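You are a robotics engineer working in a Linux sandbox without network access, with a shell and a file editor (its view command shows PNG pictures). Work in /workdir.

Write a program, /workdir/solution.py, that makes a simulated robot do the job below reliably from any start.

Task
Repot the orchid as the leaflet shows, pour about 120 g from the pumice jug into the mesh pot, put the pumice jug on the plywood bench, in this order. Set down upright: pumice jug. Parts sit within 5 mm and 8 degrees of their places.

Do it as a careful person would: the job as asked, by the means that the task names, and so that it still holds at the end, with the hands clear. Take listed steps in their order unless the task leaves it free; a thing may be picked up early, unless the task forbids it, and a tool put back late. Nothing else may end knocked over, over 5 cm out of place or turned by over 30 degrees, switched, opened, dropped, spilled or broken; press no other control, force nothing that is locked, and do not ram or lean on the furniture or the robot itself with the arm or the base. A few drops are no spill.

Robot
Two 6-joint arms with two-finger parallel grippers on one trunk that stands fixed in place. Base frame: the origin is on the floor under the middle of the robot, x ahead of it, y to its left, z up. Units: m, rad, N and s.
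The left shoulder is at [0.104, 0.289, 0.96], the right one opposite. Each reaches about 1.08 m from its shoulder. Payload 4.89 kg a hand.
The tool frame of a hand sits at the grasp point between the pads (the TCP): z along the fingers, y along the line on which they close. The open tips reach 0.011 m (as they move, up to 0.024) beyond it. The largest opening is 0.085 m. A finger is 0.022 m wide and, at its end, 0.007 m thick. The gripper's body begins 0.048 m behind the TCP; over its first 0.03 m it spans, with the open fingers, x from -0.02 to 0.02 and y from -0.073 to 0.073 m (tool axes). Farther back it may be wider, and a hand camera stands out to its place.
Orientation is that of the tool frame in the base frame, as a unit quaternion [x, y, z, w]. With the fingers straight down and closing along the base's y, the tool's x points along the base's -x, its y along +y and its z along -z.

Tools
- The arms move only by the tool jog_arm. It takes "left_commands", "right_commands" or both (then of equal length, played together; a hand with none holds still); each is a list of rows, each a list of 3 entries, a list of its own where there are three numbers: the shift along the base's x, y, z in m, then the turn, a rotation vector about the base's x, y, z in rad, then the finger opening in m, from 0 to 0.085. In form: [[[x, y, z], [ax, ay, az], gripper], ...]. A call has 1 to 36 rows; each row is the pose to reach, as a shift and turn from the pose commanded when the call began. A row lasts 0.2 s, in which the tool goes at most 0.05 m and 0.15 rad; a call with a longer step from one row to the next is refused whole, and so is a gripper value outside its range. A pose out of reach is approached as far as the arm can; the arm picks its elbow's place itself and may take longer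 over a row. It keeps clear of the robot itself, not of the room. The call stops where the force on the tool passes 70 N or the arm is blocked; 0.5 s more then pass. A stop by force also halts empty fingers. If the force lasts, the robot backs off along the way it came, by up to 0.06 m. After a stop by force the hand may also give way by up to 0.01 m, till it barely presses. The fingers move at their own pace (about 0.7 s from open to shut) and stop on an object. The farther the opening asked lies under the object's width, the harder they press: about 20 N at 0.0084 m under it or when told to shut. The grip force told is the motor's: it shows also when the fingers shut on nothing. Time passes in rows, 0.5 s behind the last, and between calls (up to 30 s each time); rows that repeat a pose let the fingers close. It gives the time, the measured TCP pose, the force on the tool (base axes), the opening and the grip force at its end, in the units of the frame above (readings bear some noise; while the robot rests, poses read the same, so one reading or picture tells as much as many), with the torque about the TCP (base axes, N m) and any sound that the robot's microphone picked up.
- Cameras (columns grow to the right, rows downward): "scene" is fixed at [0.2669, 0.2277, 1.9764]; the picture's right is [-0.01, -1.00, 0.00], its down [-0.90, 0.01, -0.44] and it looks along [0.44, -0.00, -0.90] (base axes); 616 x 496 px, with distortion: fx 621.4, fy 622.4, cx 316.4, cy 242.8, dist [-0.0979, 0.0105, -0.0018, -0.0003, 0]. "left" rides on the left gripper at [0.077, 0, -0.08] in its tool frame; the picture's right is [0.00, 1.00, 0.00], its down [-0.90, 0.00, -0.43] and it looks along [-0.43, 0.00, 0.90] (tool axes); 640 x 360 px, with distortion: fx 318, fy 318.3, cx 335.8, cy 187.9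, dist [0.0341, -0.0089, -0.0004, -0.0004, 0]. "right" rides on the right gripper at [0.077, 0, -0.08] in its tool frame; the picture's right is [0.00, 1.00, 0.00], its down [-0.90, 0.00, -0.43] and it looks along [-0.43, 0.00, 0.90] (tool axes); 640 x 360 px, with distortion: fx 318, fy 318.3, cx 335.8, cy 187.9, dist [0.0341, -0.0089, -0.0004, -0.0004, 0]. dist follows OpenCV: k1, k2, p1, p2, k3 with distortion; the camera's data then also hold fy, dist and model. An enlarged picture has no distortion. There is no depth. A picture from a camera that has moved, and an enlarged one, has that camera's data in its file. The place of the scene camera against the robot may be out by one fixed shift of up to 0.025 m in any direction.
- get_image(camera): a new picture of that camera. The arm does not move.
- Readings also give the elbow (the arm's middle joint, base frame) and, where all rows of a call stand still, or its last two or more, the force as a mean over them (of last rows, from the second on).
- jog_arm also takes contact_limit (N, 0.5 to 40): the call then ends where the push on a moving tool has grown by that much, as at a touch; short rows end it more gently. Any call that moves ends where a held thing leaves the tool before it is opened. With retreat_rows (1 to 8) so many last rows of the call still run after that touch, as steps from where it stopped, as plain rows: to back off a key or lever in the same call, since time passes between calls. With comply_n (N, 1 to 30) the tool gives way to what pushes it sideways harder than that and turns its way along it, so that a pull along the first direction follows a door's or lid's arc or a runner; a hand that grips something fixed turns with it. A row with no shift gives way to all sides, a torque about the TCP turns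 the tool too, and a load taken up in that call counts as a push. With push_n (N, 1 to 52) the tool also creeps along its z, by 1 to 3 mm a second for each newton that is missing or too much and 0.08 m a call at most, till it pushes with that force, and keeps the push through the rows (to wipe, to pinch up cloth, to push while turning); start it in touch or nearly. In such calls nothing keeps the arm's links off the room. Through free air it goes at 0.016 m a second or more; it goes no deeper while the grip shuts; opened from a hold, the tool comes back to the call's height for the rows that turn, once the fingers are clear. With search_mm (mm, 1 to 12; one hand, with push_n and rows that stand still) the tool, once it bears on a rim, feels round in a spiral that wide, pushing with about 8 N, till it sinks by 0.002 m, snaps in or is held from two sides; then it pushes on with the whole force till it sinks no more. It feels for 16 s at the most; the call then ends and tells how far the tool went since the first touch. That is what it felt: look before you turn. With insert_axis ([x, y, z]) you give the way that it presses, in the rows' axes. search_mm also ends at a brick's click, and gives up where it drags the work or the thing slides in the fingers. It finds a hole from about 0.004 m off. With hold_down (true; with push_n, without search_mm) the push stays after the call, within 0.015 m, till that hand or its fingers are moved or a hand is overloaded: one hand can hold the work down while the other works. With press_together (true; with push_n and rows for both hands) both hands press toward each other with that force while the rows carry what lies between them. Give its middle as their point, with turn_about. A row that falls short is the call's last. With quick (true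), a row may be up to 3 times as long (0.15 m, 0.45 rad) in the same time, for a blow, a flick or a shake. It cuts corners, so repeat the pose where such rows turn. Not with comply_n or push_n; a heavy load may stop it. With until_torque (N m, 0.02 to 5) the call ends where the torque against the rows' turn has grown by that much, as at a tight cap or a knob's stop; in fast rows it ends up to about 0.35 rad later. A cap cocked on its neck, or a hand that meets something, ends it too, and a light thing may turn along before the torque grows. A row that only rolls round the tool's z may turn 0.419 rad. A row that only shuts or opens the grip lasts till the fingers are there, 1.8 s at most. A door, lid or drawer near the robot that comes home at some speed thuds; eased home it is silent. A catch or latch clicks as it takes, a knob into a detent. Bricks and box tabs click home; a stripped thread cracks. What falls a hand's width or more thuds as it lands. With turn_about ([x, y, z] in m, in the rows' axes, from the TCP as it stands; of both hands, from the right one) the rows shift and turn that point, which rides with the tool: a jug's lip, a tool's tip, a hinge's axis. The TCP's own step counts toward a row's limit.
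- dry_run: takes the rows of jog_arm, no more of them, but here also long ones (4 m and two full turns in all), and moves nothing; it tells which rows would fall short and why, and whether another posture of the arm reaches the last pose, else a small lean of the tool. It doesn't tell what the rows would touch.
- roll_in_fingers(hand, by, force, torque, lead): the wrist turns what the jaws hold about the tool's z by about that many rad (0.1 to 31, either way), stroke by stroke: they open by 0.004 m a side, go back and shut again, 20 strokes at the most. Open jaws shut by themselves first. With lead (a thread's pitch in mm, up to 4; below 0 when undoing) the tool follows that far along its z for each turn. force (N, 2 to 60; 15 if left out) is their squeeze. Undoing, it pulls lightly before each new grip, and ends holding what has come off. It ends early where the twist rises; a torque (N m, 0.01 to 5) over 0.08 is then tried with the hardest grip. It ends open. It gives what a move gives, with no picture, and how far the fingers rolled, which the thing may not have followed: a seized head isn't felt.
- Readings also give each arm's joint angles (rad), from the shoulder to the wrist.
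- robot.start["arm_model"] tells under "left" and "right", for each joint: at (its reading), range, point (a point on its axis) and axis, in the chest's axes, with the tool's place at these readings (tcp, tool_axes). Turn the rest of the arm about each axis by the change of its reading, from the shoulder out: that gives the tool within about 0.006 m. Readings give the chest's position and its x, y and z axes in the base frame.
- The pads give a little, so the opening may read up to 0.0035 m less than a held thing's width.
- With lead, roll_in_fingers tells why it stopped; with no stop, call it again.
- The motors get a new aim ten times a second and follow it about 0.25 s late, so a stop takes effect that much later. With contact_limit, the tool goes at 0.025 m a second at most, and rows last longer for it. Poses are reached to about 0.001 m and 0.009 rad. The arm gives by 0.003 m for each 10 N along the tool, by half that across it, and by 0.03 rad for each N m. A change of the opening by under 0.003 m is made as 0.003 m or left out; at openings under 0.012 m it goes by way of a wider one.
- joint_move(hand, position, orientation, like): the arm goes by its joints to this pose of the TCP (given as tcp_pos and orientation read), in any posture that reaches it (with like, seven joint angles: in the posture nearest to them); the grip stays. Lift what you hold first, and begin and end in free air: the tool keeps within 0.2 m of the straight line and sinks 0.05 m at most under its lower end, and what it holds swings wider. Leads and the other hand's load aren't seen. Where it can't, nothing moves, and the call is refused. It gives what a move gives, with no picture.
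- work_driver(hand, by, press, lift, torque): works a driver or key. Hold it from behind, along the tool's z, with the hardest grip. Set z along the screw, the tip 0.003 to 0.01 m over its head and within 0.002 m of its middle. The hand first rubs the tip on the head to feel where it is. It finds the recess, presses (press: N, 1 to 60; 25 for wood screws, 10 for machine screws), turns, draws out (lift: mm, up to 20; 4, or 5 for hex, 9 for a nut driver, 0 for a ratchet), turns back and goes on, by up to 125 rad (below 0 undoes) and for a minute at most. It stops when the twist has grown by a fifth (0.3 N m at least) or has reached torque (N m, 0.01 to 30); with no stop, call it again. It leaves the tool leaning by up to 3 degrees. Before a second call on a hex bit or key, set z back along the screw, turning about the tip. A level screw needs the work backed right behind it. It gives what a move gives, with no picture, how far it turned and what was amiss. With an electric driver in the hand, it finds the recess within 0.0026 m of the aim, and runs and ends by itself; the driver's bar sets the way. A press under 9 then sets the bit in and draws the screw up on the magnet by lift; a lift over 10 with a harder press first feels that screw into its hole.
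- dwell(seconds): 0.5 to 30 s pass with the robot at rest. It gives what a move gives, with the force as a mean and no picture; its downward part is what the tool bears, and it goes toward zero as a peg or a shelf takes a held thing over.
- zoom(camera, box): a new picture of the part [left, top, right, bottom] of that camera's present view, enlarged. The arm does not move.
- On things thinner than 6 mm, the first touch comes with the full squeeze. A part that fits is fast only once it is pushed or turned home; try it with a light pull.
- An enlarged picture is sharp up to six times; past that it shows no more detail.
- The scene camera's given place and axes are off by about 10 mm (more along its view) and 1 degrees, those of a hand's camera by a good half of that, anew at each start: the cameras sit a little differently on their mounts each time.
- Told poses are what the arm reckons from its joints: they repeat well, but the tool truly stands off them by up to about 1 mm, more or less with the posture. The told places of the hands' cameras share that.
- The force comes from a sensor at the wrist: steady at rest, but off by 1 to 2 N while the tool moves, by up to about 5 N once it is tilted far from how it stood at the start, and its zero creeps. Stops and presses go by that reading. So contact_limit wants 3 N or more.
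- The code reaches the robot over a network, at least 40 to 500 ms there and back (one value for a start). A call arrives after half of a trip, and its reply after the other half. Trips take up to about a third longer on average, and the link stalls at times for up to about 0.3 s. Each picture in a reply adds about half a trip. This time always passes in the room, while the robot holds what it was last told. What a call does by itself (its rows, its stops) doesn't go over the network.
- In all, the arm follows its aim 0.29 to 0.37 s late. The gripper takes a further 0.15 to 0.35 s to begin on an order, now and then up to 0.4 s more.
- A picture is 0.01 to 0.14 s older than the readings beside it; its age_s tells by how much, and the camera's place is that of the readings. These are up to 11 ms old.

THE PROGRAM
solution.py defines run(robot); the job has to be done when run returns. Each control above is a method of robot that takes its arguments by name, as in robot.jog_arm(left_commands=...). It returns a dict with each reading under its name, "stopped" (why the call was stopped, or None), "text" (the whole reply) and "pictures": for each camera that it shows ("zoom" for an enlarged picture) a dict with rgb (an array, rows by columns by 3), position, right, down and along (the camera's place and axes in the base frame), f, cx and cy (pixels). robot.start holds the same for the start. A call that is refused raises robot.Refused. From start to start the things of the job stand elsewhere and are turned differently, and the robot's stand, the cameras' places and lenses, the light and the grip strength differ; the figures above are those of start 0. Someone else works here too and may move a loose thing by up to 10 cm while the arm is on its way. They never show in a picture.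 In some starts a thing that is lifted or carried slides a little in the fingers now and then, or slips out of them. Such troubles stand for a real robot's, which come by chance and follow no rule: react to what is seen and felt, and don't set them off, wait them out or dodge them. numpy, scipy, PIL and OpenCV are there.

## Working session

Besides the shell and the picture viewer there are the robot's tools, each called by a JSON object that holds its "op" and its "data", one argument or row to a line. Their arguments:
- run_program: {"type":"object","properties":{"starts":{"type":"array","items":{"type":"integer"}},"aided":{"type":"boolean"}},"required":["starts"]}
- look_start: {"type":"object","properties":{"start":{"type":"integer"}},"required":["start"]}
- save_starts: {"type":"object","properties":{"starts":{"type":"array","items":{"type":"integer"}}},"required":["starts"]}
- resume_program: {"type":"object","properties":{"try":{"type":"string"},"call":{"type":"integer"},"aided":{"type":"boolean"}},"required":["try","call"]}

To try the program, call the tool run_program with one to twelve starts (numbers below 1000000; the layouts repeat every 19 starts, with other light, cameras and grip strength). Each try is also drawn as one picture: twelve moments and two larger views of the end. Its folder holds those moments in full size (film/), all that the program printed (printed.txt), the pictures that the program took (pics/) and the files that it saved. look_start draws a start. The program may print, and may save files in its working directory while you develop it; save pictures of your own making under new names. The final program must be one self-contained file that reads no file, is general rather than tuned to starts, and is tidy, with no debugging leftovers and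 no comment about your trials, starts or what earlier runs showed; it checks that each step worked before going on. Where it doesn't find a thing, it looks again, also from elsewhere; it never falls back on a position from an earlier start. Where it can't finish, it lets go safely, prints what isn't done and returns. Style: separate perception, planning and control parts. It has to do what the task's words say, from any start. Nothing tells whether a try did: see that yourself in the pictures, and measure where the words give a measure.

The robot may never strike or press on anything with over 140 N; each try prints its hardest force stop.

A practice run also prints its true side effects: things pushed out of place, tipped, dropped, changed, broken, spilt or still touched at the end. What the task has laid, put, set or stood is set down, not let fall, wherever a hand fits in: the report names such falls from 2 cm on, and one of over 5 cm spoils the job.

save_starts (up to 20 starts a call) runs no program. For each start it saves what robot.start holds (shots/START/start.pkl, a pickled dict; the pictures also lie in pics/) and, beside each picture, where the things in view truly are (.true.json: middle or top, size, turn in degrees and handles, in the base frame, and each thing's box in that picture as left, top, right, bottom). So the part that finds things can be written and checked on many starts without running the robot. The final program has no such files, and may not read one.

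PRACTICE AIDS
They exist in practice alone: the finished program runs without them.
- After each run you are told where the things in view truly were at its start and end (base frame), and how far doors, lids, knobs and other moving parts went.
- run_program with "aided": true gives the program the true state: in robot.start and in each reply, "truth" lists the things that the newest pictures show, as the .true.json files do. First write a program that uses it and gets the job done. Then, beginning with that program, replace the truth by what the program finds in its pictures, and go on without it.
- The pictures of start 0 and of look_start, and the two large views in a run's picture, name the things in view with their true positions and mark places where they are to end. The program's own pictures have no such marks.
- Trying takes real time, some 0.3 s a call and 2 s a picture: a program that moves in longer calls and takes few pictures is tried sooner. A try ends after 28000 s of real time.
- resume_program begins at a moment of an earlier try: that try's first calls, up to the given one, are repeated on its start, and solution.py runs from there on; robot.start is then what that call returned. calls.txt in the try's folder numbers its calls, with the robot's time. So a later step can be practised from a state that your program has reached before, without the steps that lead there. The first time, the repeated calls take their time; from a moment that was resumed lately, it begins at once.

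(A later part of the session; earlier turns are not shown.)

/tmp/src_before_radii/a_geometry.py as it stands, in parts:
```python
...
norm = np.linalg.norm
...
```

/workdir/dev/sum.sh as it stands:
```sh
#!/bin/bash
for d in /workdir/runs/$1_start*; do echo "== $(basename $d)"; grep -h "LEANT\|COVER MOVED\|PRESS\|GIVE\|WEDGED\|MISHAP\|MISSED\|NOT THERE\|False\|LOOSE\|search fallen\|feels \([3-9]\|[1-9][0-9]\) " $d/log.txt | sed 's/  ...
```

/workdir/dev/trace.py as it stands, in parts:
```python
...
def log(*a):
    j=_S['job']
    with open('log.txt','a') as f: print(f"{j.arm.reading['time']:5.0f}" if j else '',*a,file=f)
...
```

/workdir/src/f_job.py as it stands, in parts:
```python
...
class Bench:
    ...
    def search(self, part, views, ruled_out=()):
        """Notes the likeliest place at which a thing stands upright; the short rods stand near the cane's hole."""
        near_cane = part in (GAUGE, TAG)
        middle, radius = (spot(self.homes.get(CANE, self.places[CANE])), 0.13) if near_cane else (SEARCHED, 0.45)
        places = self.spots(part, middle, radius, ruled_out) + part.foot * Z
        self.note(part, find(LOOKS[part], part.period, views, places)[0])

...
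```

```bash
cd /workdir; dev/sum.sh 085 12
```

```text
== 085_start270
 414 look orchid [733.5 259.5 772.4] yaw -96.9 tilt 0.4 su 0.82 0.82 0.80 0.69 SEAT [0.6 2.7 0.5] -6.5 0.82 False
 697 MISHAP the arm did not get through (stopped in row 7 (left hand): the held thing left the tool; the commanded pose is no
0.0 T9 79.7 T4 88.5 T3 106.8 T2 108.4 T1 108.4 119.3 
== 085_start272
 544 MISHAP the arm did not get through (stopped in row 11 (left hand): the held thing left the tool; the commanded pose is n
 560 MISSED gauge [734.7 301.0 746.4] yaw -0.0 tilt 0.2 su 0.59 0.58 0.45
 571 MISSED gauge [734.7 301.0 746.4] yaw -0.0 tilt 0.2 su 0.32 0.52 0.28
 630 MISSED gauge [615.0 260.1 746.1] yaw 6.0 tilt 1.0 su 0.14 0.23 0.28
 651 search fallen gauge [687.1 279.4 748.9] yaw 101.7 tilt 91.1 su 0.35
0.0 T8 82.5 T4 98.5 T2 113.7 T1 115.2 
== 085_start276
 220 NOT THERE mesh pot [825.1 35.8 738.4] yaw 179.6 tilt 0.0 0.26
 232 MISSED mesh pot [823.4 34.6 738.2] yaw 179.8 tilt 0.0 su 0.39 0.45 0.48
 237 MISSED mesh pot [823.4 34.6 738.2] yaw 179.8 tilt 0.0 su 0.50 0.48 0.19
 470 look orchid [779.5 208.5 772.1] yaw -94.1 tilt 0.4 su 0.74 0.72 0.74 0.55 SEAT [2.9 0.9 0.5] -4.1 0.62 False
 803 MISHAP the arm did not get through (stopped in row 6 (left hand): the held thing left the tool; the commanded pose is no
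0.0 T8 91.5 T3 111.8 T1 119.8 
== 085_start277
 294 MISHAP the air cone is not in the hand w 0.0119 [617.5 155.7 789.8] yaw -61.6 tilt 179.7 None
0.0 T8 96.8 T3 100.3 T2 108.8 T1 114.2 T1 113.3 T1 111.6 T1 120.5 
== 085_start278
0.0 T9 57.0 T6 57.0 100.9 T2 117.5 
== 085_start279
 579 lowered name tag feels 3 [ 1.5 1. -0.9] tilt 0
0.0 T9 95.9 T3 109.1 T1 120.7 
== 085_start280
 183 MISHAP the arm did not get through (stopped in row 9 (left hand): the held thing left the tool; the commanded pose is no
 285 MISHAP the arm did not get through (stopped in row 5 (left hand): the held thing left the tool; the commanded pose is no
 304 MISSED mesh pot [879.7 16.3 738.9] yaw -0.3 tilt 0.0 su 0.22 0.20 0.26
 312 MISSED mesh pot [879.7 16.3 738.9] yaw -0.3 tilt 0.0 su 0.19 0.24 0.16
 406 look mesh pot [829.6 213.8 767.0] yaw 3.3 tilt 0.0 su 0.82 0.82 0.79 SEAT [ 1. 2.6 -0.9] 3.3 1.13 False
 442 look mesh pot [829.3 209.3 767.1] yaw -1.9 tilt 0.0 su 0.84 0.84 0.83 SEAT [ 0.7 -1.9 -0.8] -1.9 0.74 False
 480 look mesh pot [829.4 213.7 767.2] yaw 2.1 tilt 0.0 su 0.82 0.80 0.82 SEAT [ 0.8 2.5 -0.7] 2.1 0.89 False
 548 look mesh pot [828.8 213.4 767.0] yaw 2.3 tilt 0.0 su 0.82 0.82 0.82 SEAT [ 0.2 2.2 -0.9] 2.3 0.84 False
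 579 look mesh pot [826.9 211.0 767.1] yaw 2.1 tilt 0.0 su 0.84 0.83 0.83 SEAT [-1.7 -0.3 -0.8] 2.1 0.73 False
 840 MISHAP the name tag is not in the hand w 0.0 [685.5 280.2 879.8] yaw -91.8 tilt 144.8 stopped in row 8 (left hand): the 
 976 jug slid [10. -3.3] swing 6.9 su 0.72 tilt 7.1 LOOSE
0.0 T9 78.2 T4 98.4 T2 105.4 T2 116.7 
== 085_start281
 212 NOT THERE mesh pot [845.1 62.5 740.5] yaw -165.8 tilt 0.0 0.20
 224 MISSED mesh pot [846.4 64.1 740.1] yaw -165.3 tilt 0.0 su 0.32 0.43 0.34
 425 lowered mesh pot feels 26 [ 0.2 0. 105.3] tilt 0
 425 MISHAP the mesh pot does not go into its place w 0.005 [722.7 194.7 960.7] yaw -46.2 tilt 169.4 None
 466 MISSED mesh pot [820.9 80.8 716.5] yaw -21.8 tilt 14.3 su 0.34
 485 MISSED mesh pot [820.9 80.8 716.5] yaw -21.8 tilt 14.3 su 0.38
0.0 T9 88.2 T3 100.1 T2 111.2 T1 120.7 
```

```bash
cd /workdir; sed -n '/look cover pot/,$p' runs/085_start281/log.txt | head -42 | cut -c1-170; echo; grep "mesh pot\|air cone\|riser" runs/085_start280/log.txt | cut -c1-170
```

```text
  151 look cover pot [830.1 261.7 739.8] yaw 0.0 tilt 0.0 su 0.86
  155 look riser [676.6 228.9 739.9] yaw 25.0 tilt 0.0 su 0.85
  168   took riser w 0.0029 F 29.6 tool [659.0 220.7 805.6] yaw -155.1 tilt 166.8
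  172   held riser [-0.9  0.2  0.8] ang 0.5 su 0.84
  181   lowered riser feels 2 [ 0.3  0.2 -0.2] tilt 0
  191 look cover pot [830.2 261.6 739.9] yaw 0.0 tilt 0.0 su 0.85
  194 look riser [829.9 261.8 748.1] yaw 29.8 tilt 0.0 su 0.83 0.72 0.65 SEAT [0.2 0.1 0. ] -0.2 0.05 True
  197 look cover pot [829.9 261.7 739.9] yaw 0.0 tilt 0.0 su 0.86
  201 look mesh pot [846.4 64.1 740.1] yaw -165.3 tilt 0.0 su 0.83
  212 NOT THERE mesh pot [845.1 62.5 740.5] yaw -165.8 tilt 0.0 0.20
  224 MISSED mesh pot [846.4 64.1 740.1] yaw -165.3 tilt 0.0 su 0.32 0.43 0.34
  228 look mesh pot [820.9 80.8 716.5] yaw -21.8 tilt 14.3 su 0.28 0.63 0.32
  246 near mesh pot [820.3 81.3 716.0] yaw -23.3 tilt 14.3 0.35
  254   took mesh pot w 0.005 F 32.0 tool [861.3 128.3 861.3] yaw -67.8 tilt 165.0
  258   held mesh pot [ 8.9 -7.7  0.8] ang 5.5 su 0.51
  425   lowered mesh pot feels 26 [  0.2   0.  105.3] tilt 0
  425 MISHAP the mesh pot does not go into its place | w 0.005 [722.7 194.7 960.7] yaw -46.2 tilt 169.4 None
  429   held mesh pot [ 1.2 -3.1  0.5] ang 1.6 su 0.48
  434   lowered mesh pot feels 2 [-0.1 -0.1  5.1] tilt 14
  447 look cover pot [830.0 261.8 740.2] yaw 0.0 tilt 0.0 su 0.86
  466 MISSED mesh pot [820.9 80.8 716.5] yaw -21.8 tilt 14.3 su 0.34
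  485 MISSED mesh pot [820.9 80.8 716.5] yaw -21.8 tilt 14.3 su 0.38
  530 search mesh pot [806.5 110.5 740.3] yaw -168.1 tilt 0.0 su 0.54
  542 look mesh pot [806.7 110.5 739.9] yaw -168.0 tilt 0.0 su 0.84
  558   took mesh pot w 0.0047 F 32.2 tool [787.6 52.3 885.4] yaw 162.1 tilt 171.1
  574   held mesh pot [ 0.4 -0.9  1.2] ang 1.8 su 0.86
  582   lowered mesh pot feels 2 [0.6 0.5 0.4] tilt 0
  598 look mesh pot [830.3 261.9 768.0] yaw 0.7 tilt 0.1 su 0.82 0.82 0.83 SEAT [ 0.3  0.4 -0. ] 0.7 0.22 True
  611 look air cone [740.9 429.6 740.9] yaw 14.0 tilt 0.0 su 1.00
  638   took air cone w 0.0223 F 31.8 tool [740.4 429.4 820.3] yaw -151.1 tilt 179.9
  649   held air cone [-1.3  1.5 -2.1] ang 0.9 su 0.77
  657   lowered air cone feels 2 [-0.4 -0.4  1. ] tilt 0
  676 look air cone [828.5 262.0 772.8] yaw 6.0 tilt 0.0 su 0.89 0.87 0.86 0.75 SEAT [-0.7 -0.7  0.6] 6.5 0.22 True
  691 look orchid [831.4 497.0 741.0] yaw -98.3 tilt 0.4 su 0.76
  707   took orchid w 0.0266 F 33.0 tool [830.1 481.3 1045.5] yaw 81.9 tilt 179.7
  710   held orchid [ 0.9  2.1 -3. ] ang 1.0 su 0.60
  719   lowered orchid feels 2 [-0.1  0.3  2. ] tilt 0
  741 look orchid [830.1 260.7 773.5] yaw -88.8 tilt 0.1 su 0.79 0.84 0.84 0.65 SEAT [1.1 0.5 1.1] 0.4 0.32 True
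  754 look cane [685.2 451.7 746.0] yaw 6.0 tilt 2.0 su 1.00
  768   took cane w 0.0068 F 34.3 tool [687.1 446.6 988.9] yaw -174.4 tilt 171.3
  785   lowered cane feels 2 [ 0.1 -0.2 -0.6] tilt 0
  809 look cane [875.4 262.6 832.3] yaw 0.8 tilt 0.3 su 0.89 0.89 0.90 0.70 SEAT [-0.9  0.1 -0.2] -0.0 0.13 True

   41 search riser [666.7 66.9 729.6] yaw 54.7 tilt 0.0 su 0.45
   41 search mesh pot [880.6 14.4 730.6] yaw -0.5 tilt 0.0 su 0.43
   41 search air cone [663.9 181.1 733.7] yaw 14.0 tilt 0.0 su 0.62
  162 look riser [667.9 67.7 739.2] yaw 54.5 tilt 0.0 su 0.83
  181   took riser w 0.0027 F 33.6 tool [679.7 83.4 804.4] yaw 54.4 tilt 167.2
  204 look riser [680.9 83.1 738.9] yaw 54.6 tilt 0.0 su 0.85
  222   took riser w 0.0027 F 34.5 tool [692.8 99.1 803.8] yaw 54.4 tilt 167.0
  226   held riser [-0.6 -0.6  1.1] ang 0.2 su 0.87
  236   lowered riser feels 2 [ 0.   0.1 -1.2] tilt 0
  256 look riser [828.0 211.2 747.2] yaw 30.0 tilt 0.0 su 0.83 0.70 0.71 SEAT [-0.   0.6 -0.6] 0.0 0.18 True
  265 look mesh pot [879.7 16.3 738.9] yaw -0.3 tilt 0.0 su 0.84
  283   took mesh pot w 0.0048 F 35.8 tool [821.6 -4.0 884.1] yaw 109.7 tilt 171.1
  304 MISSED mesh pot [879.7 16.3 738.9] yaw -0.3 tilt 0.0 su 0.22 0.20 0.26
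  312 MISSED mesh pot [879.7 16.3 738.9] yaw -0.3 tilt 0.0 su 0.19 0.24 0.16
  349 search mesh pot [797.4 -28.6 740.5] yaw 6.9 tilt 0.0 su 0.59
  362 look mesh pot [798.7 -28.4 739.1] yaw 6.3 tilt 0.0 su 0.84
  379   took mesh pot w 0.0041 F 35.2 tool [739.1 -13.4 885.1] yaw 76.5 tilt 170.9
  384   held mesh pot [-0.4  0.3  0.5] ang 2.0 su 0.78
  392   lowered mesh pot feels 2 [-0.1  0.2 -1.1] tilt 0
  406 look mesh pot [829.6 213.8 767.0] yaw 3.3 tilt 0.0 su 0.82 0.82 0.79 SEAT [ 1.   2.6 -0.9] 3.3 1.13 False
  422   took mesh pot w 0.0044 F 36.1 tool [772.8 189.3 886.7] yaw 113.4 tilt 171.2
  430   lowered mesh pot feels 2 [ 0.3 -0.1 -0.8] tilt 0
  442 look mesh pot [829.3 209.3 767.1] yaw -1.9 tilt 0.0 su 0.84 0.84 0.83 SEAT [ 0.7 -1.9 -0.8] -1.9 0.74 False
  459   took mesh pot w 0.0044 F 35.5 tool [772.1 232.0 886.6] yaw 68.2 tilt 171.2
  467   lowered mesh pot feels 2 [ 0.2  0.3 -1.1] tilt 0
  480 look mesh pot [829.4 213.7 767.2] yaw 2.1 tilt 0.0 su 0.82 0.80 0.82 SEAT [ 0.8  2.5 -0.7] 2.1 0.89 False
  493 look air cone [665.3 181.0 740.1] yaw -0.0 tilt 0.0 su 1.00
  509   took air cone w 0.0224 F 35.1 tool [664.8 180.3 820.0] yaw 120.4 tilt 179.9
  512   held air cone [ 0.3 -1.6 -3.3] ang 1.6 su 0.93
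  521   lowered air cone feels 2 [-0.2 -0.2  1.1] tilt 0
  542 look air cone [828.5 213.0 772.7] yaw -0.5 tilt 0.3 su 0.88 0.88 0.90 0.67 SEAT [-0.   0.   1.3] -0.8 0.27 True
  548 look mesh pot [828.8 213.4 767.0] yaw 2.3 tilt 0.0 su 0.82 0.82 0.82 SEAT [ 0.2  2.2 -0.9] 2.3 0.84 False
  562   took mesh pot w 0.0027 F 34.0 tool [846.9 154.4 886.7] yaw -162.9 tilt 171.2
  569   lowered mesh pot feels 2 [-0.1 -0.2 -1. ] tilt 0
  579 look mesh pot [826.9 211.0 767.1] yaw 2.1 tilt 0.0 su 0.84 0.83 0.83 SEAT [-1.7 -0.3 -0.8] 2.1 0.73 False
  594   took mesh pot w 0.0048 F 36.6 tool [869.3 166.1 887.4] yaw -135.5 tilt 162.4
  601   lowered mesh pot feels 2 [-0.2 -0.2 -1.4] tilt 0
  613 look mesh pot [827.1 211.0 767.1] yaw 0.7 tilt 0.2 su 0.81 0.82 0.82 SEAT [-1.5 -0.2 -0.8] 0.7 0.46 True
```

View /workdir/runs/085_start281/film.png

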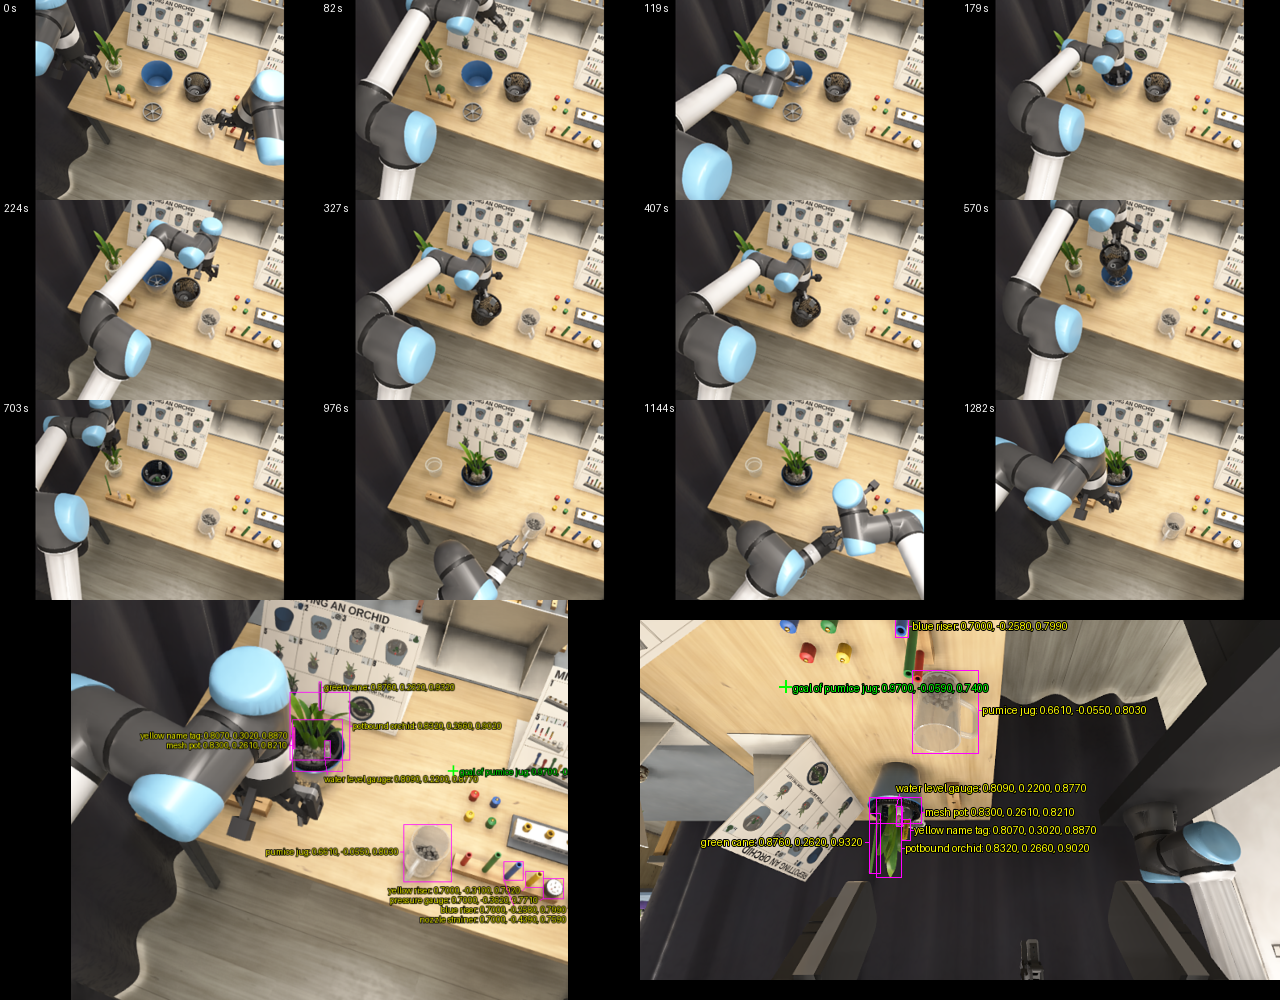

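```bash
cd /workdir; cat > dev/t_meshstat.py <<'E'
import glob,re,numpy as np,collections
num=r'(-?\d+\.?\d*)'
P=re.compile(r'\[%s %s %s\] yaw %s tilt %s'%((num,)*5))
rows=[]; sup=[]
for f in sorted(glob.glob('/workdir/runs/0[5-9]*/log.txt')):
    pot=None; g=None
    for l in open(f):
        if 'look mesh pot' in l:
            p=np.array(P.search(l).groups(),float)
            if g is not None and 'SEAT' in l:
                e=l.split('SEAT')[1]; v=np.array(re.findall(r'-?\d+\.?\d*(?:e-?\d+)?',e)[:4],float)
                if abs(v[3])<20: rows.append((*g,*v,f.split('/')[-2]))
            if 'SEAT' not in l: sup.append((max(map(float,re.findall(r'\d\.\d\d',l.split('su')[1]))),p[2],p[4],f.split('/')[-2]))
            pot=p; g=None; seated='SEAT' in l
        elif 'took mesh pot' in l and pot is not None:
            t=np.array(P.search(l).groups(),float); w=float(l.split(' w ')[1].split()[0])
            az=(np.degrees(np.arctan2(t[1]-pot[1],t[0]-pot[0]))-pot[3])%360
            g=[az,180-t[4],w*1000,seated,np.nan,np.nan]
        elif 'held mesh pot' in l and g is not None:
            v=re.findall(r'-?\d+\.?\d*',l.split('pot')[1]); g[4]=np.linalg.norm(np.array(v[:3],float)); g[5]=float(v[3])
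        elif 'MISHAP' in l or 'lowered air cone' in l or 'lowered orchid' in l: g=None
by=collections.defaultdict(list)
AZ=np.array((45, 60, 75, 160, 180, 200, 285, 300, 315))
for r in rows:
    by[(int(AZ[abs(AZ-r[0]).argmin()]),'up' if r[1]<12 else 'lean',r[3])].append(r)
for k in sorted(by):
    R=by[k]; print(k,len(R),'w',np.round(np.unique(np.round([r[2] for r in R],1)),1)[[0,-1]],'yaw',np.round([r[9] for r in R],1)[-14:],'heldang',np.round([r[5] for r in R],1)[-6:])
s=sorted(sup); print(s[:8]); print(len(s))
E
python3 dev/t_meshstat.py
```

```text
(45, 'lean', True) 7 w [4.8 5.5] yaw [ 2.3  2.5 -0.6  0.  -0.2  0.2 -0.5] heldang [2.1 nan nan nan nan nan]
(45, 'up', False) 4 w [4.3 4.7] yaw [-0.3 -3.2 -0.1  0.1] heldang [1.8 2.3 1.1 0.4]
(45, 'up', True) 3 w [4.4 4.8] yaw [-1.3 -0.1  0.1] heldang [1.3 2.8 1.9]
(60, 'up', False) 16 w [4.7 5.3] yaw [-0.4 -0.1  0.1  0.4  0.6  0.9  0.4  0.5 -0.1  1.8  0.6  0.3  1.5  0.7] heldang [0.6 3.5 0.9 0.3 2.  1.8]
(75, 'lean', False) 5 w [2.7 3.3] yaw [-0.9 -0.7 -0.2 -0.  -1.3] heldang [1.4 1.5 1.4 1.3 1.3]
(75, 'up', True) 2 w [2.8 2.9] yaw [-0.2  0.1] heldang [2.  1.9]
(160, 'lean', False) 2 w [3.2 5.3] yaw [3.2 0.5] heldang [2.2 2. ]
(160, 'up', False) 21 w [4.  4.9] yaw [1.3 1.7 1.4 0.8 1.1 1.5 1.7 0.6 0.7 0.4 0.7 0.2 1.1 3.3] heldang [0.6 0.7 2.1 1.4 1.7 2. ]
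(160, 'up', True) 6 w [4.3 4.8] yaw [1.  1.7 1.  1.8 0.8 2.1] heldang [1.5 1.6 1.4 nan nan nan]
(180, 'lean', True) 11 w [5.5 6.1] yaw [-1.4  0.7 -1.  -0.9  1.9  4.6  6.1  5.7  6.9  6.4  5.1] heldang [2.7 3.9 2.1 3.1 2.4 1.8]
(200, 'lean', True) 6 w [4.8 5.5] yaw [-0.2  1.  -0.8  0.9  0.1  0.8] heldang [nan nan nan nan nan nan]
(200, 'up', False) 22 w [2.9 4.8] yaw [-0.7 -4.4 -3.8 -1.   0.  -0.2 -0.1 -0.4  0.3 -0.9 -0.2 -0.7 -0.4  0.3] heldang [0.6 1.4 0.5 1.5 1.8 0.9]
(200, 'up', True) 7 w [4.1 4.5] yaw [-0.5 -1.3 -0.8 -1.1 -0.8 -1.9 -1.9] heldang [1.6 1.2 2.4 1.4 nan nan]
(285, 'lean', False) 2 w [3.2 3.6] yaw [1.2 0.5] heldang [2.2 2.2]
(285, 'up', False) 9 w [2.7 2.9] yaw [2.1 1.5 0.8 1.6 1.  2.8 1.3 1.4 1.2] heldang [1.5 1.3 1.9 1.2 1.4 1.9]
(285, 'up', True) 2 w [2.7 2.9] yaw [1.7 2.1] heldang [0.7 nan]
(300, 'up', False) 15 w [4.8 5.3] yaw [-3.4  0.6  0.8 -0.2 -0.2  0.6 -0.6 -1.2 -0.4  0.1 -0.3  0.2  0.1  0.3] heldang [1.  1.1 1.2 1.2 1.3 0.8]
(300, 'up', True) 2 w [4.8 4.8] yaw [-1.5 -0.8] heldang [1.4 1.2]
(315, 'lean', True) 9 w [3.5 5.7] yaw [-3.9 -4.5 -3.2 -4.8  0.2 -0.8 -1.2 -0.9  0.7] heldang [2.4 3.2 nan nan nan nan]
[(0.63, np.float64(716.5), np.float64(14.3), '085_start281'), (0.74, np.float64(738.7), np.float64(0.3), '078_start271'), (0.74, np.float64(740.3), np.float64(0.0), '065_start236'), (0.76, np.float64(738.6), np.float64(0.0), '059_start216'), (0.78, np.float64(738.2), np.float64(0.0), '075_start252'), (0.78, np.float64(738.6), np.float64(0.0), '056_start5'), (0.78, np.float64(739.0), np.float64(0.0), '053_start170'), (0.78, np.float64(739.1), np.float64(0.0), '077_start265')]
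111
```

```bash
cd /workdir; grep -H " look " runs/0[5-9]*/log.txt | grep -v SEAT | awk -F'su ' '{n=split($2,a," "); if(n>=3) print $0}' | sed 's#runs/##; s#/log.txt:##' | cut -c1-130; python3 - <<'E'
import glob,re,collections,numpy as np
S=collections.defaultdict(list)
for f in sorted(glob.glob('/workdir/runs/0[5-9]*/log.txt')):
    for l in open(f):
        m=re.search(r' look ([a-z ]+) \[.*tilt ([\d.]+) su ([\d. ]+)',l)
        if m and float(m.group(2))<20: S[m.group(1),'SEAT' in l].append(max(map(float,m.group(3).split()[:3])))
for k in sorted(S): print(k,len(S[k]),np.sort(S[k])[:8],np.median(S[k]))
E
```

```text
051_start204  299 look orchid [847.7 401.0 739.9] yaw -86.9 tilt 0.3 su 0.62 0.76 0.75
053_start176  322 look orchid [737.3 336.6 739.7] yaw -72.0 tilt 0.4 su 0.58 0.61 0.61
055_start1  693 look cane [638.4 454.0 760.0] yaw 3.9 tilt 19.8 su 0.29 0.62 0.93
055_start1 1316 look name tag [616.7 389.1 745.6] yaw -171.6 tilt 6.3 su 0.73 0.66 0.52
055_start1 1347 look name tag [611.5 388.9 742.4] yaw -165.1 tilt 28.4 su 0.36 0.64 0.81
055_start3  796 look gauge [582.1 254.1 742.7] yaw 13.9 tilt 2.0 su 0.62 0.63 0.40
055_start3  822 look gauge [584.4 252.3 743.8] yaw 14.0 tilt 1.6 su 0.58 0.60 0.54
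055_start3  862 look gauge [584.5 252.3 744.0] yaw 14.0 tilt 1.9 su 0.55 0.59 0.62
055_start5  445 look orchid [735.3 335.1 740.9] yaw -71.8 tilt 0.2 su 0.58 0.61 0.60
055_start5  744 look cane [634.9 350.9 745.5] yaw 14.0 tilt 3.5 su 0.81 0.80 0.81
055_start8 1157 look gauge [531.3 304.8 745.1] yaw 10.0 tilt 1.0 su 0.56 0.61 0.35
055_start8 1187 look gauge [534.0 302.3 744.2] yaw 14.0 tilt 2.1 su 0.59 0.66 0.48
055_start8 1337 look name tag [532.5 329.8 745.0] yaw -34.3 tilt 0.8 su 0.72 0.68 0.69
056_start1  466 look orchid [741.4 495.4 740.0] yaw -90.0 tilt 0.3 su 0.63 0.75 0.76
056_start12  302 look orchid [965.4 354.3 740.2] yaw -87.6 tilt 0.5 su 0.64 0.68 0.66
056_start14  291 look orchid [846.9 400.2 739.8] yaw -87.0 tilt 0.3 su 0.63 0.77 0.76
056_start14  625 look gauge [694.3 343.2 743.7] yaw -0.1 tilt 3.6 su 0.49 0.52 0.62
056_start5  292 look orchid [737.5 337.4 740.0] yaw -71.7 tilt 0.6 su 0.56 0.58 0.58
057_start4  581 look orchid [607.9 151.5 735.9] yaw 90.7 tilt 0.7 su 0.61 0.59 0.58
057_start7  615 look orchid [557.2 53.6 735.8] yaw -135.0 tilt 0.2 su 0.63 0.63 0.62
057_start7  871 look gauge [530.2 255.9 745.6] yaw 5.9 tilt 1.1 su 0.34 0.60 0.29
057_start7  909 look gauge [530.6 254.7 744.7] yaw 14.1 tilt 1.3 su 0.52 0.56 0.52
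059_start176  294 look orchid [737.7 335.3 740.2] yaw -72.2 tilt 0.3 su 0.52 0.62 0.59
059_start216  374 look cane [533.3 351.6 745.6] yaw 14.0 tilt 2.2 su 0.77 0.76 0.85
060_start233  307 look orchid [737.6 336.7 740.4] yaw -72.0 tilt 0.5 su 0.64 0.67 0.67
060_start234  443 look orchid [900.8 391.5 740.1] yaw -124.7 tilt 0.2 su 0.62 0.67 0.67
061_start236  156 look riser [502.2 11.7 738.6] yaw 24.8 tilt 0.8 su 0.65 0.83 0.84
061_start236  325 look orchid [763.9 454.0 740.6] yaw -79.2 tilt 1.1 su 0.59 0.59 0.60
061_start236  392 look cane [534.5 401.6 745.8] yaw 14.0 tilt 2.1 su 0.80 0.76 0.82
061_start236  613 look cane [534.6 402.3 749.3] yaw 0.1 tilt 3.5 su 0.62 0.73 0.68
061_start238  377 look orchid [718.8 416.7 740.8] yaw -72.7 tilt 0.6 su 0.59 0.61 0.64
065_start236  156 look riser [502.1 11.4 738.8] yaw 24.7 tilt 0.8 su 0.60 0.83 0.83
065_start236  320 look orchid [762.3 450.1 742.0] yaw -80.1 tilt 0.1 su 0.60 0.59 0.59
065_start236  387 look cane [535.7 402.8 745.9] yaw 4.0 tilt 2.2 su 0.75 0.77 0.76
065_start237  365 look orchid [722.5 368.8 740.3] yaw -96.7 tilt 0.4 su 0.64 0.78 0.66
075_start252  286 look riser [688.2 71.5 738.1] yaw 29.2 tilt 0.6 su 0.42 0.85 0.88
076_start253  358 look orchid [898.7 392.2 740.9] yaw -124.7 tilt 0.2 su 0.64 0.69 0.68
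077_start260  351 look orchid [836.9 352.2 740.0] yaw -74.2 tilt 0.8 su 0.60 0.69 0.70
078_start271  232 look mesh pot [735.4 17.2 738.7] yaw -85.3 tilt 0.3 su 0.42 0.74 0.22
078_start271  372 look orchid [738.8 336.4 740.0] yaw -71.8 tilt 0.4 su 0.63 0.65 0.65
085_start272  374 look orchid [899.4 390.2 740.9] yaw -124.8 tilt 0.2 su 0.64 0.63 0.67
085_start276  418 look orchid [717.4 417.9 739.0] yaw -72.9 tilt 0.7 su 0.58 0.65 0.67
085_start281  228 look mesh pot [820.9 80.8 716.5] yaw -21.8 tilt 14.3 su 0.28 0.63 0.32
('air cone', False) 118 [0.73 0.84 0.84 0.86 0.93 0.93 0.93 0.93] 0.98
('air cone', True) 105 [0.77 0.88 0.88 0.89 0.89 0.89 0.89 0.9 ] 0.96
('cane', False) 104 [0.73 0.77 0.81 0.82 0.82 0.85 0.85 0.87] 0.96
('cane', True) 93 [0.75 0.75 0.8  0.82 0.82 0.83 0.83 0.83] 0.9
('cover pot', False) 108 [0.75 0.79 0.79 0.8  0.8  0.81 0.81 0.81] 0.88
('gauge', False) 118 [0.56 0.6  0.6  0.61 0.62 0.62 0.63 0.66] 0.92
('gauge', True) 93 [0.63 0.73 0.74 0.76 0.76 0.77 0.77 0.78] 0.85
('mesh pot', False) 111 [0.63 0.74 0.74 0.76 0.78 0.78 0.78 0.78] 0.84
('mesh pot', True) 172 [0.69 0.7  0.72 0.72 0.73 0.73 0.74 0.74] 0.81
('name tag', False) 102 [0.72 0.73 0.78 0.82 0.86 0.86 0.88 0.88] 0.98
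('name tag', True) 91 [0.74 0.81 0.81 0.81 0.81 0.82 0.82 0.82] 0.91
('orchid', False) 107 [0.58 0.6  0.6  0.61 0.61 0.61 0.62 0.63] 0.74
('orchid', True) 106 [0.57 0.64 0.64 0.65 0.66 0.67 0.67 0.67] 0.83
('pumice jug', False) 276 [0.67 0.71 0.71 0.72 0.72 0.72 0.73 0.73] 0.81
('riser', False) 112 [0.75 0.78 0.81 0.82 0.83 0.83 0.83 0.83] 0.85
('riser', True) 101 [0.83 0.83 0.83 0.83 0.83 0.83 0.83 0.83] 0.85
```

```bash
cd /workdir; sed -n 75,380p src/c_perception.py
```

```text
         ("grey", -1, np.vstack([circle(0.06, 0, 14), circle(0.055, 0.125, 14)]))),
        (("grey", 1, line((0.05, 0, 0.103), (0.072, 0, 0.098), 0.004)),
         ("grey", -1, np.array([(0.07, -0.02, 0.1), (0.07, 0.02, 0.1), (0.088, -0.012, 0.1), (0.088, 0.012, 0.1)]))),
        np.vstack([ring(JUG_RIM, JUG_HEIGHT, 40), ring(0.04, JUG_HEIGHT, 40), ring(0.039, 0, 24)] + [
            chain((0.047, y, 0.103), (0.066, y, 0.102), (0.073, y, 0.097), step=0.004)
            for y in (-0.0055, 0.0055)]), ((0.039, 0.002), (0.0425, 0.12))),
}


def rod_marks(colour, radius, low, high):
    """The colour along a rod, and none of it round the rod or beyond its ends."""
    beside = [circle(radius + 0.012, z, 4) for z in np.linspace(low, high, 4)]
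    return ((colour, 1, line(low * Z, high * Z, (high - low) / 14)),
            (colour, -1, np.vstack(beside + [np.outer((low - 0.012, high + 0.012) * 2, Z)])))


# Things that have fallen over: the tilt at which they come to rest, and their looks then.
FALLEN = {
    MESH: (82, Looks(
        (("dark", 1, np.vstack([circle(0.03, z, 5) for z in (0.01, 0.04, 0.07, 0.095)])),
         ("dark", -1, np.vstack([circle(0.1, 0.09, 8), circle(0.085, 0.02, 8), disc(0.02, -0.045)]))),
        edges=np.vstack([LOOKS[MESH].edges, ring(0.047, 0, 24)]), shaft=((0.047, 0), (0.0625, 0.098)), enough=0.4)),
    CONE: (110, Looks(
        (("green", 1, np.vstack([disc(0.018, 0.002), line(0.01 * Z, 0.044 * Z, 0.005)])),
         ("green", -1, np.vstack([circle(0.036, 0, 8), circle(0.028, 0.045, 8), disc(0.004, 0.062)]))),
        edges=np.vstack([ring(0.024, 0, 24), ring(0.024, 0.004, 24), ring(0.005, 0.048, 10)]),
        shaft=((0.0115, 0.015), (0.0115, 0.035)), enough=0.5)),
    ORCHID: (90, Looks(
        (("rough", 1, np.vstack([circle(0.022, z, 6) for z in (0.014, 0.04, 0.066)])),
         ("rough", -1, np.vstack([circle(0.045, 0.02, 6), circle(0.045, 0.055, 6), circle(0.012, -0.016, 5)])),
         ("green", 1, np.vstack([line((x, 0, 0.088), (x, 0, 0.15), 0.013) for x in (-0.02, 0, 0.02)])),
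         ("green", -1, np.vstack([circle(0.012, 0.055, 6), circle(0.044, 0.098, 6)]))),
        edges=np.vstack([LOOKS[ORCHID].edges] + [apply(turn(Z, side), chain(
            (0.024, 0, 0.08), (0.029, 0, 0.09), (0.03, 0, 0.1), (0.028, 0, 0.113), (0.023, 0, 0.123), step=0.002))
            for side in (0, 180)]), shaft=((0.028, 0.015), (0.028, 0.07)), enough=0.3)),
    CANE: (90, replace(LOOKS[CANE], marks=rod_marks("green", 0.0035, 0.004, 0.196), hidden=-1, enough=0.6)),
    GAUGE: (90, replace(LOOKS[GAUGE], marks=rod_marks("grey", 0.006, 0.004, 0.085), hidden=-1,
                        enough=0.55, lettered=(0.064, 0.084))),
    TAG: (90, replace(LOOKS[TAG], marks=rod_marks("yellow", 0.009, 0.004, 0.086), hidden=-1,
                      lettered=(0.06, 0.08))),
}
JUG_TOP = Looks((), edges=np.vstack([ring(radius, JUG_HEIGHT, 60) for radius in (JUG_RIM, 0.04)]))
JUG_SIDE = Looks((), shaft=LOOKS[JUG].shaft, edges=np.vstack([
    ring(JUG_RIM, JUG_HEIGHT, 30), ring(0.039, 0, 20),
    chain((0.045, 0, 0.032), (0.062, 0, 0.0385), (0.0675, 0, 0.045), (0.0685, 0, 0.075)),
    chain((0.045, 0, 0.02), (0.068, 0, 0.029), (0.0775, 0, 0.038), (0.0795, 0, 0.05), (0.0795, 0, 0.075))]))


def finger_corners(tool, opening):
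    """The corners of four convex pieces that cover the fingers."""
    pad = ((-0.001, 0.001), (0.008, 0.001), (0.015, -0.02), (0.015, -0.04), (-0.001, -0.04))
    link = ((-0.001, -0.036), (0.022, -0.034), (0.036, -0.05), (0.036, -0.06), (-0.01, -0.06))
    return [apply(tool, np.array([(x, side * (opening / 2 + y), finger_tip(opening) + z)
                                  for x in (-width, width) for y, z in piece]))
            for side in (1, -1) for piece, width in ((pad, 0.012), (link, 0.018))]


def plays(spread=0.0, rise=0.0, tilt=0.0, yaw=0.0):
    """How far a pose may be off: its shift and turn along and about the three axes."""
    return np.array([spread, spread, rise, *np.radians([tilt, tilt, yaw])])


class Camera:
    """What is learnt about a camera: the error of its mount, and the colour that wood has in it."""

    def __init__(self):
        self.mount, self.wood = np.eye(4), np.log([190.0, 162.0, 125.0])


class View:
    """A picture, with the corners of the fingers that may show in it."""

    def __init__(self, picture, camera, fingers=()):
        self.camera, self.fingers, self.maps = camera, fingers, {}
        self.light = np.log(np.float32(picture["rgb"]) + 8)
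        self.size = np.array(self.light.shape[1::-1])
        self.told = rigid(picture["position"], Rotation.from_matrix(
            np.column_stack([picture[axis] for axis in ("right", "down", "along")])).as_rotvec())
        self.focal = np.array([picture["f"], picture.get("fy", picture["f"])])
        self.centre = np.array([picture["cx"], picture["cy"]])
        self.lens = picture.get("dist", np.zeros(5))

    @property
    def pose(self):
        return self.told @ self.camera.mount

    def project(self, points):
        inverse = inv(self.pose)
        local = inverse[:3, :3] @ points.reshape(-1, 3).T + inverse[:3, 3:]
        x, y = np.clip(local[:2] / np.maximum(local[2], 1e-3), -1.5, 1.5)
        k1, k2, p1, p2, _ = self.lens
        r2 = x * x + y * y
        gain = 1 + r2 * (k1 + r2 * k2) + 2 * (p1 * y + p2 * x)
        pixels = np.array([x * gain + p2 * r2, y * gain + p1 * r2]) * self.focal[:, None] + self.centre[:, None]
        return pixels.T.reshape(*points.shape[:-1], 2)

    def scale(self, points):
        """Pixels to the metre at the points."""
        return self.focal[0] / np.maximum(apply(inv(self.pose), points)[..., 2], 0.02)

    def box(self, points):
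        """The part of the picture that takes in the points."""
        pixels = self.project(points)
        half = self.size * np.clip(((np.ptp(pixels, axis=0) + 36) / self.size).max(), 1 / 5, 1) / 2
        middle = np.clip((pixels.min(0) + pixels.max(0)) / 2, half, self.size - half)
        return np.r_[middle - half, middle + half].astype(int).tolist()

    @cached_property
    def clear(self):
        """One where the picture shows something other than the fingers."""
        mask = np.pad(np.ones(self.size[::-1] - 6, np.float32), 3)
        for corners in self.fingers:
            cv2.fillConvexPoly(mask, cv2.convexHull(np.int32(self.project(corners))), 0)
        return mask

    @cached_property
    def tones(self):
        """The picture with the colour given back that its bright parts have lost."""
        smooth = cv2.GaussianBlur(self.light, (0, 0), 0.7)
        grey = smooth.mean(-1, keepdims=True)
        return np.float32(grey + (smooth - grey) / np.interp(np.exp(grey), (150, 210, 245), (1, 0.8, 0.48)))

    @cached_property
    def glaring(self):
        """Where the picture has the cream colour of wood that is too bright for the camera."""
        red, green, blue = cv2.split(np.exp(cv2.GaussianBlur(self.light, (0, 0), 0.7)))
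        return (red > 255) & (green - blue > 34) & (blue > 165)

    @cached_property
    def roughness(self):
        """How much the brightness varies over a few pixels."""
        light = cv2.GaussianBlur(self.light.mean(-1), (0, 0), 0.7)
        return cv2.GaussianBlur(abs(light - cv2.GaussianBlur(light, (0, 0), 2.5)), (0, 0), 2)

    def colour(self, name, blur):
        """From 1 where the picture has that colour to -1 where it has not."""
        if (name, blur) not in self.maps:
            red, green, blue = cv2.split((self.tones - np.float32(self.camera.wood)) * ~self.glaring[..., None])
            warm, verdant, bright = red - blue, green - red, (red + green + blue) / 3
            margins = {"wood": (warm + 0.16, 0.4 - warm, 0.13 - verdant, verdant + 0.15, bright + 1.2),
                       "grey": (-0.15 - warm, warm + 0.45, 0.2 - verdant, (bright + 0.9) / 4),
                       "dark": ((-0.5 - bright) / 4,),
                       "blue": (-0.6 - warm, blue - green - 0.3),
                       "green": (verdant - 0.19, green - blue + 0.08),
                       "rough": (2 * (self.roughness - 0.045),),
                       "yellow": (green - blue - 0.45, 0.12 - verdant, verdant + 0.2)}[name]
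            shown = np.clip(np.min(margins, 0) / 0.04, -1, 1) * self.clear
            self.maps[name, blur] = cv2.GaussianBlur(shown, (0, 0), blur)
        return self.maps[name, blur]

    def grain(self, blur):
        """The direction across edges as a complex number of twice its angle, near 1 for clear ones."""
        if blur not in self.maps:
            smooth = cv2.GaussianBlur(self.light, (0, 0), max(0.7, blur / 2))
            slope = cv2.Sobel(smooth, cv2.CV_32F, 1, 0) + 1j * cv2.Sobel(smooth, cv2.CV_32F, 0, 1)
            grain = (slope ** 2).sum(-1)
            grain *= self.clear / (np.sqrt(abs(grain)) + 1e-6) / (np.sqrt(abs(grain)) + 0.4 / blur ** 0.5)
            real, imaginary = (cv2.GaussianBlur(half, (0, 0), blur) for half in (grain.real, grain.imag))
            self.maps[blur] = real + 1j * imaginary
        return self.maps[blur]

    def trace(self, strokes, reach):
        """Where the picture's edges pass the strokes: pixels, their normals, and which were found."""
        start, end = np.moveaxis(self.project(strokes), 1, 0)
        along = (end - start) / np.maximum(norm(end - start, axis=1, keepdims=True), 1e-9)
        across = along[:, ::-1] * [1, -1]
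        reach = max(1.5, reach * np.median(self.scale(strokes[:, 0])))
        ways = np.arange(-reach - 1, reach + 1.1, 0.5)
        pixels = (start + ways[:, None, None] * across) + np.arange(-2, 3)[:, None, None, None] * along
        smooth = cv2.GaussianBlur(self.light, (0, 0), 0.7)
        profile = np.mean([cv2.remap(smooth, np.float32(band), None, cv2.INTER_CUBIC) for band in pixels], 0)
        step = norm(profile[2:] - profile[:-2], axis=-1)
        peak, each = step[1:-1].argmax(0) + 1, np.arange(len(strokes))
        before, top, after = step[peak - 1, each], step[peak, each], step[peak + 1, each]
        way = ways[peak + 1] + 0.25 * (before - after) / np.minimum(before - 2 * top + after, -1e-6)
        found = (top > np.maximum(np.maximum(before, after), 0.03)) & (pick(self.clear, start) > 0.5)
        return start + way[:, None] * across, across, found


def pick(image, pixels):
    """The image's values at the pixels, and zero outside it."""
    return map_coordinates(image, [pixels[..., 1], pixels[..., 0]], order=1)


def outline(looks, poses, view):
    """The edges that a thing at each of the poses shows to a view, as strokes in the base frame."""
    shapes = [(poses, looks.edges)]
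    if looks.shaft:
        low, high = (radius * X + height * Z for radius, height in looks.shaft)
        contour = chain(low, high, step=norm(high - low) / 20)
        x, y, _ = spot(inv(poses) @ view.pose).T
        for side in (1, -1):
            flank = np.arctan2(y, x) + side * np.arccos(np.minimum(1, low[0] / np.hypot(x, y)))
            shapes.append((poses @ rigids(np.outer(flank, np.r_[0, 0, 0, Z])), contour))
    points = [apply(frames, strokes[strokes[:, 0, 2] > looks.hidden].reshape(-1, 3)) for frames, strokes in shapes]
    return np.hstack(points).reshape(len(poses), -1, 2, 3)


def blur_for(view, pose, width):
    """A width at the thing in pixels, in steps of half an octave so that the maps can be kept."""
    return float(2 ** (np.round(2 * np.log2(max(0.7, width * view.scale(spot(pose))))) / 2))


def colour_score(looks, views, poses, width):
    """How well the colours agree with a thing at each pose, from -1 to 1; the worst mark counts most."""
    scores = []
    for name, sign, points in looks.marks + looks.sides:
        agreed, shown = 0, 0.5
        for view in views:
            pixels = view.project(apply(poses, points))
            agreed += sign * pick(view.colour(name, blur_for(view, poses[len(poses) // 2], width)), pixels).mean(-1)
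            shown += pick(view.clear, pixels).mean(-1)
        scores.append(agreed / shown)
    return (np.min(scores, 0) + np.mean(scores, 0)) / 2 if scores else np.zeros(len(poses))


def edge_score(looks, views, poses, width):
    """How well the pictures' edges agree with a thing at each pose, from -1 to 1."""
    scores = []
    for view in views:
        start, end = np.moveaxis(view.project(outline(looks, poses, view)), 2, 0)
        along = (end - start) @ [1, 1j] + 1e-9
        grain = pick(view.grain(blur_for(view, poses[0], width)), start)
        scores.append(-(grain * (along.conj() / abs(along)) ** 2).real.mean(-1))
    return np.mean(scores, 0)


def match(looks, views, poses, width):
    return colour_score(looks, views, poses, width) / 4 + edge_score(looks, views, poses, width)


def misses(view, strokes, traced):
    """How far the strokes lie from the edges that were traced for them, in units of the noise."""
    pixels, across, found = traced
    noise = np.maximum(0.4, 0.0004 * view.scale(strokes[:, 0]))
    return (np.sum((view.project(strokes[:, 0]) - pixels) * across, 1) / noise)[found]


def fit(looks, views, guess, play, pivot=np.eye(4)):
    """A thing's pose near the guess, and the share of its features that the views bear out.

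    The play counts in the frame of the pivot, which is given in the frame of the thing."""
    random = np.random.default_rng(0)
    posed = lambda changes: guess @ pivot @ rigids(changes * play) @ inv(pivot)
    best = np.zeros((1, 6))
    for shrink, width in ((1, 0.002), (0.5, 0.002), (0.3, 0.0014), (0.15, 0.001), (0.08, 0.0007), (0.04, 0.0007)):
        tries = np.vstack([best, random.choice(best, 500) + shrink * random.normal(size=(500, 6))])
        scores = match(looks, views, posed(tries), width) - 0.002 * np.sum(tries ** 2, 1)
        best = tries[np.argsort(-scores)[:20]]
    change = best[0]
    strokes = lambda change: [outline(looks, posed(change[None]), view)[0] for view in views]
    errors = lambda change: np.concatenate(list(map(misses, views, strokes(change), traces)))

    def costs(change):
        error = errors(change)
        return np.r_[np.sign(error) * np.sqrt(np.log1p(error ** 2) * 30 / max(len(error), 1)), change]

    for reach in (0.0012, 0.0008):
        traces = [view.trace(shape, reach) for view, shape in zip(views, strokes(change))]
        change = least_squares(costs, change, xtol=1e-3, ftol=1e-3).x
    shown = sum(pick(view.clear, view.project(shape[:, 0])).sum() for view, shape in zip(views, strokes(change)))
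    return posed(change[None])[0], np.sum(abs(errors(change)) < 1.5) / max(shown, 20)


def in_batches(score, looks, views, poses, width=0.003):
    """Scores of many poses, worked out a few at a time to save memory."""
    batches = np.array_split(poses, 1 + len(poses) // 500)
    return np.concatenate([score(looks, views, batch, width) for batch in batches])


def turned(poses, angles):
    return (poses[..., None, :, :] @ np.array([turn(Z, angle) for angle in angles])).reshape(-1, 4, 4)


def around(middle, radius, step=0.006):
    """A level grid of places to search."""
    ways = np.arange(-radius, radius + 0.001, min(step, radius / 4))
    return np.array([middle + (x, y, 0) for x in ways for y in ways])


def find(looks, period, views, places):
    """The likeliest pose of a thing that stands upright near one of the places, and its support."""
    poses = rigids(np.c_[places, 0 * places])
    for score, count in ((colour_score, 1200), (match, 120)):
        if len(poses) > count:
            poses = poses[np.argsort(-in_batches(score, replace(looks, sides=()), views, poses))[:count]]
    poses = turned(poses, range(0, period, 15))
    scores, found = in_batches(match, looks, views, poses), []
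    for _ in range(4 if len(places) > 1000 else 2):
        pose = poses[scores.argmax()]
        scores[(norm(spot(poses) - spot(pose), axis=1) < 0.02) & (poses[:, :3, 0] @ pose[:3, 0] > 0)] = -1
        for spread in (0.005, 0.003):
            turns = turned(at([*spot(pose)[:2], places[0, 2]]), range(0, period, 2))
            pose, support = fit(looks, views, turns[match(looks, views, turns, 0.0014).argmax()],
                                plays(spread, 0.001, looks.wobble, 3))
        found.append((match(looks, views, pose[None], 0.001)[0], pose, support))
    for view in views:
        view.maps.clear()
    return max(found, key=lambda row: row[0])[1:]


def find_fallen(part, views, places):
    """The likeliest pose of a thing that lies or leans with its middle over one of the places, and its support."""
    (rest, looks), random = FALLEN[part], np.random.default_rng(0)
    middle = part.height / 2 * Z
    corners = part.surface[ConvexHull(part.surface).vertices]
```

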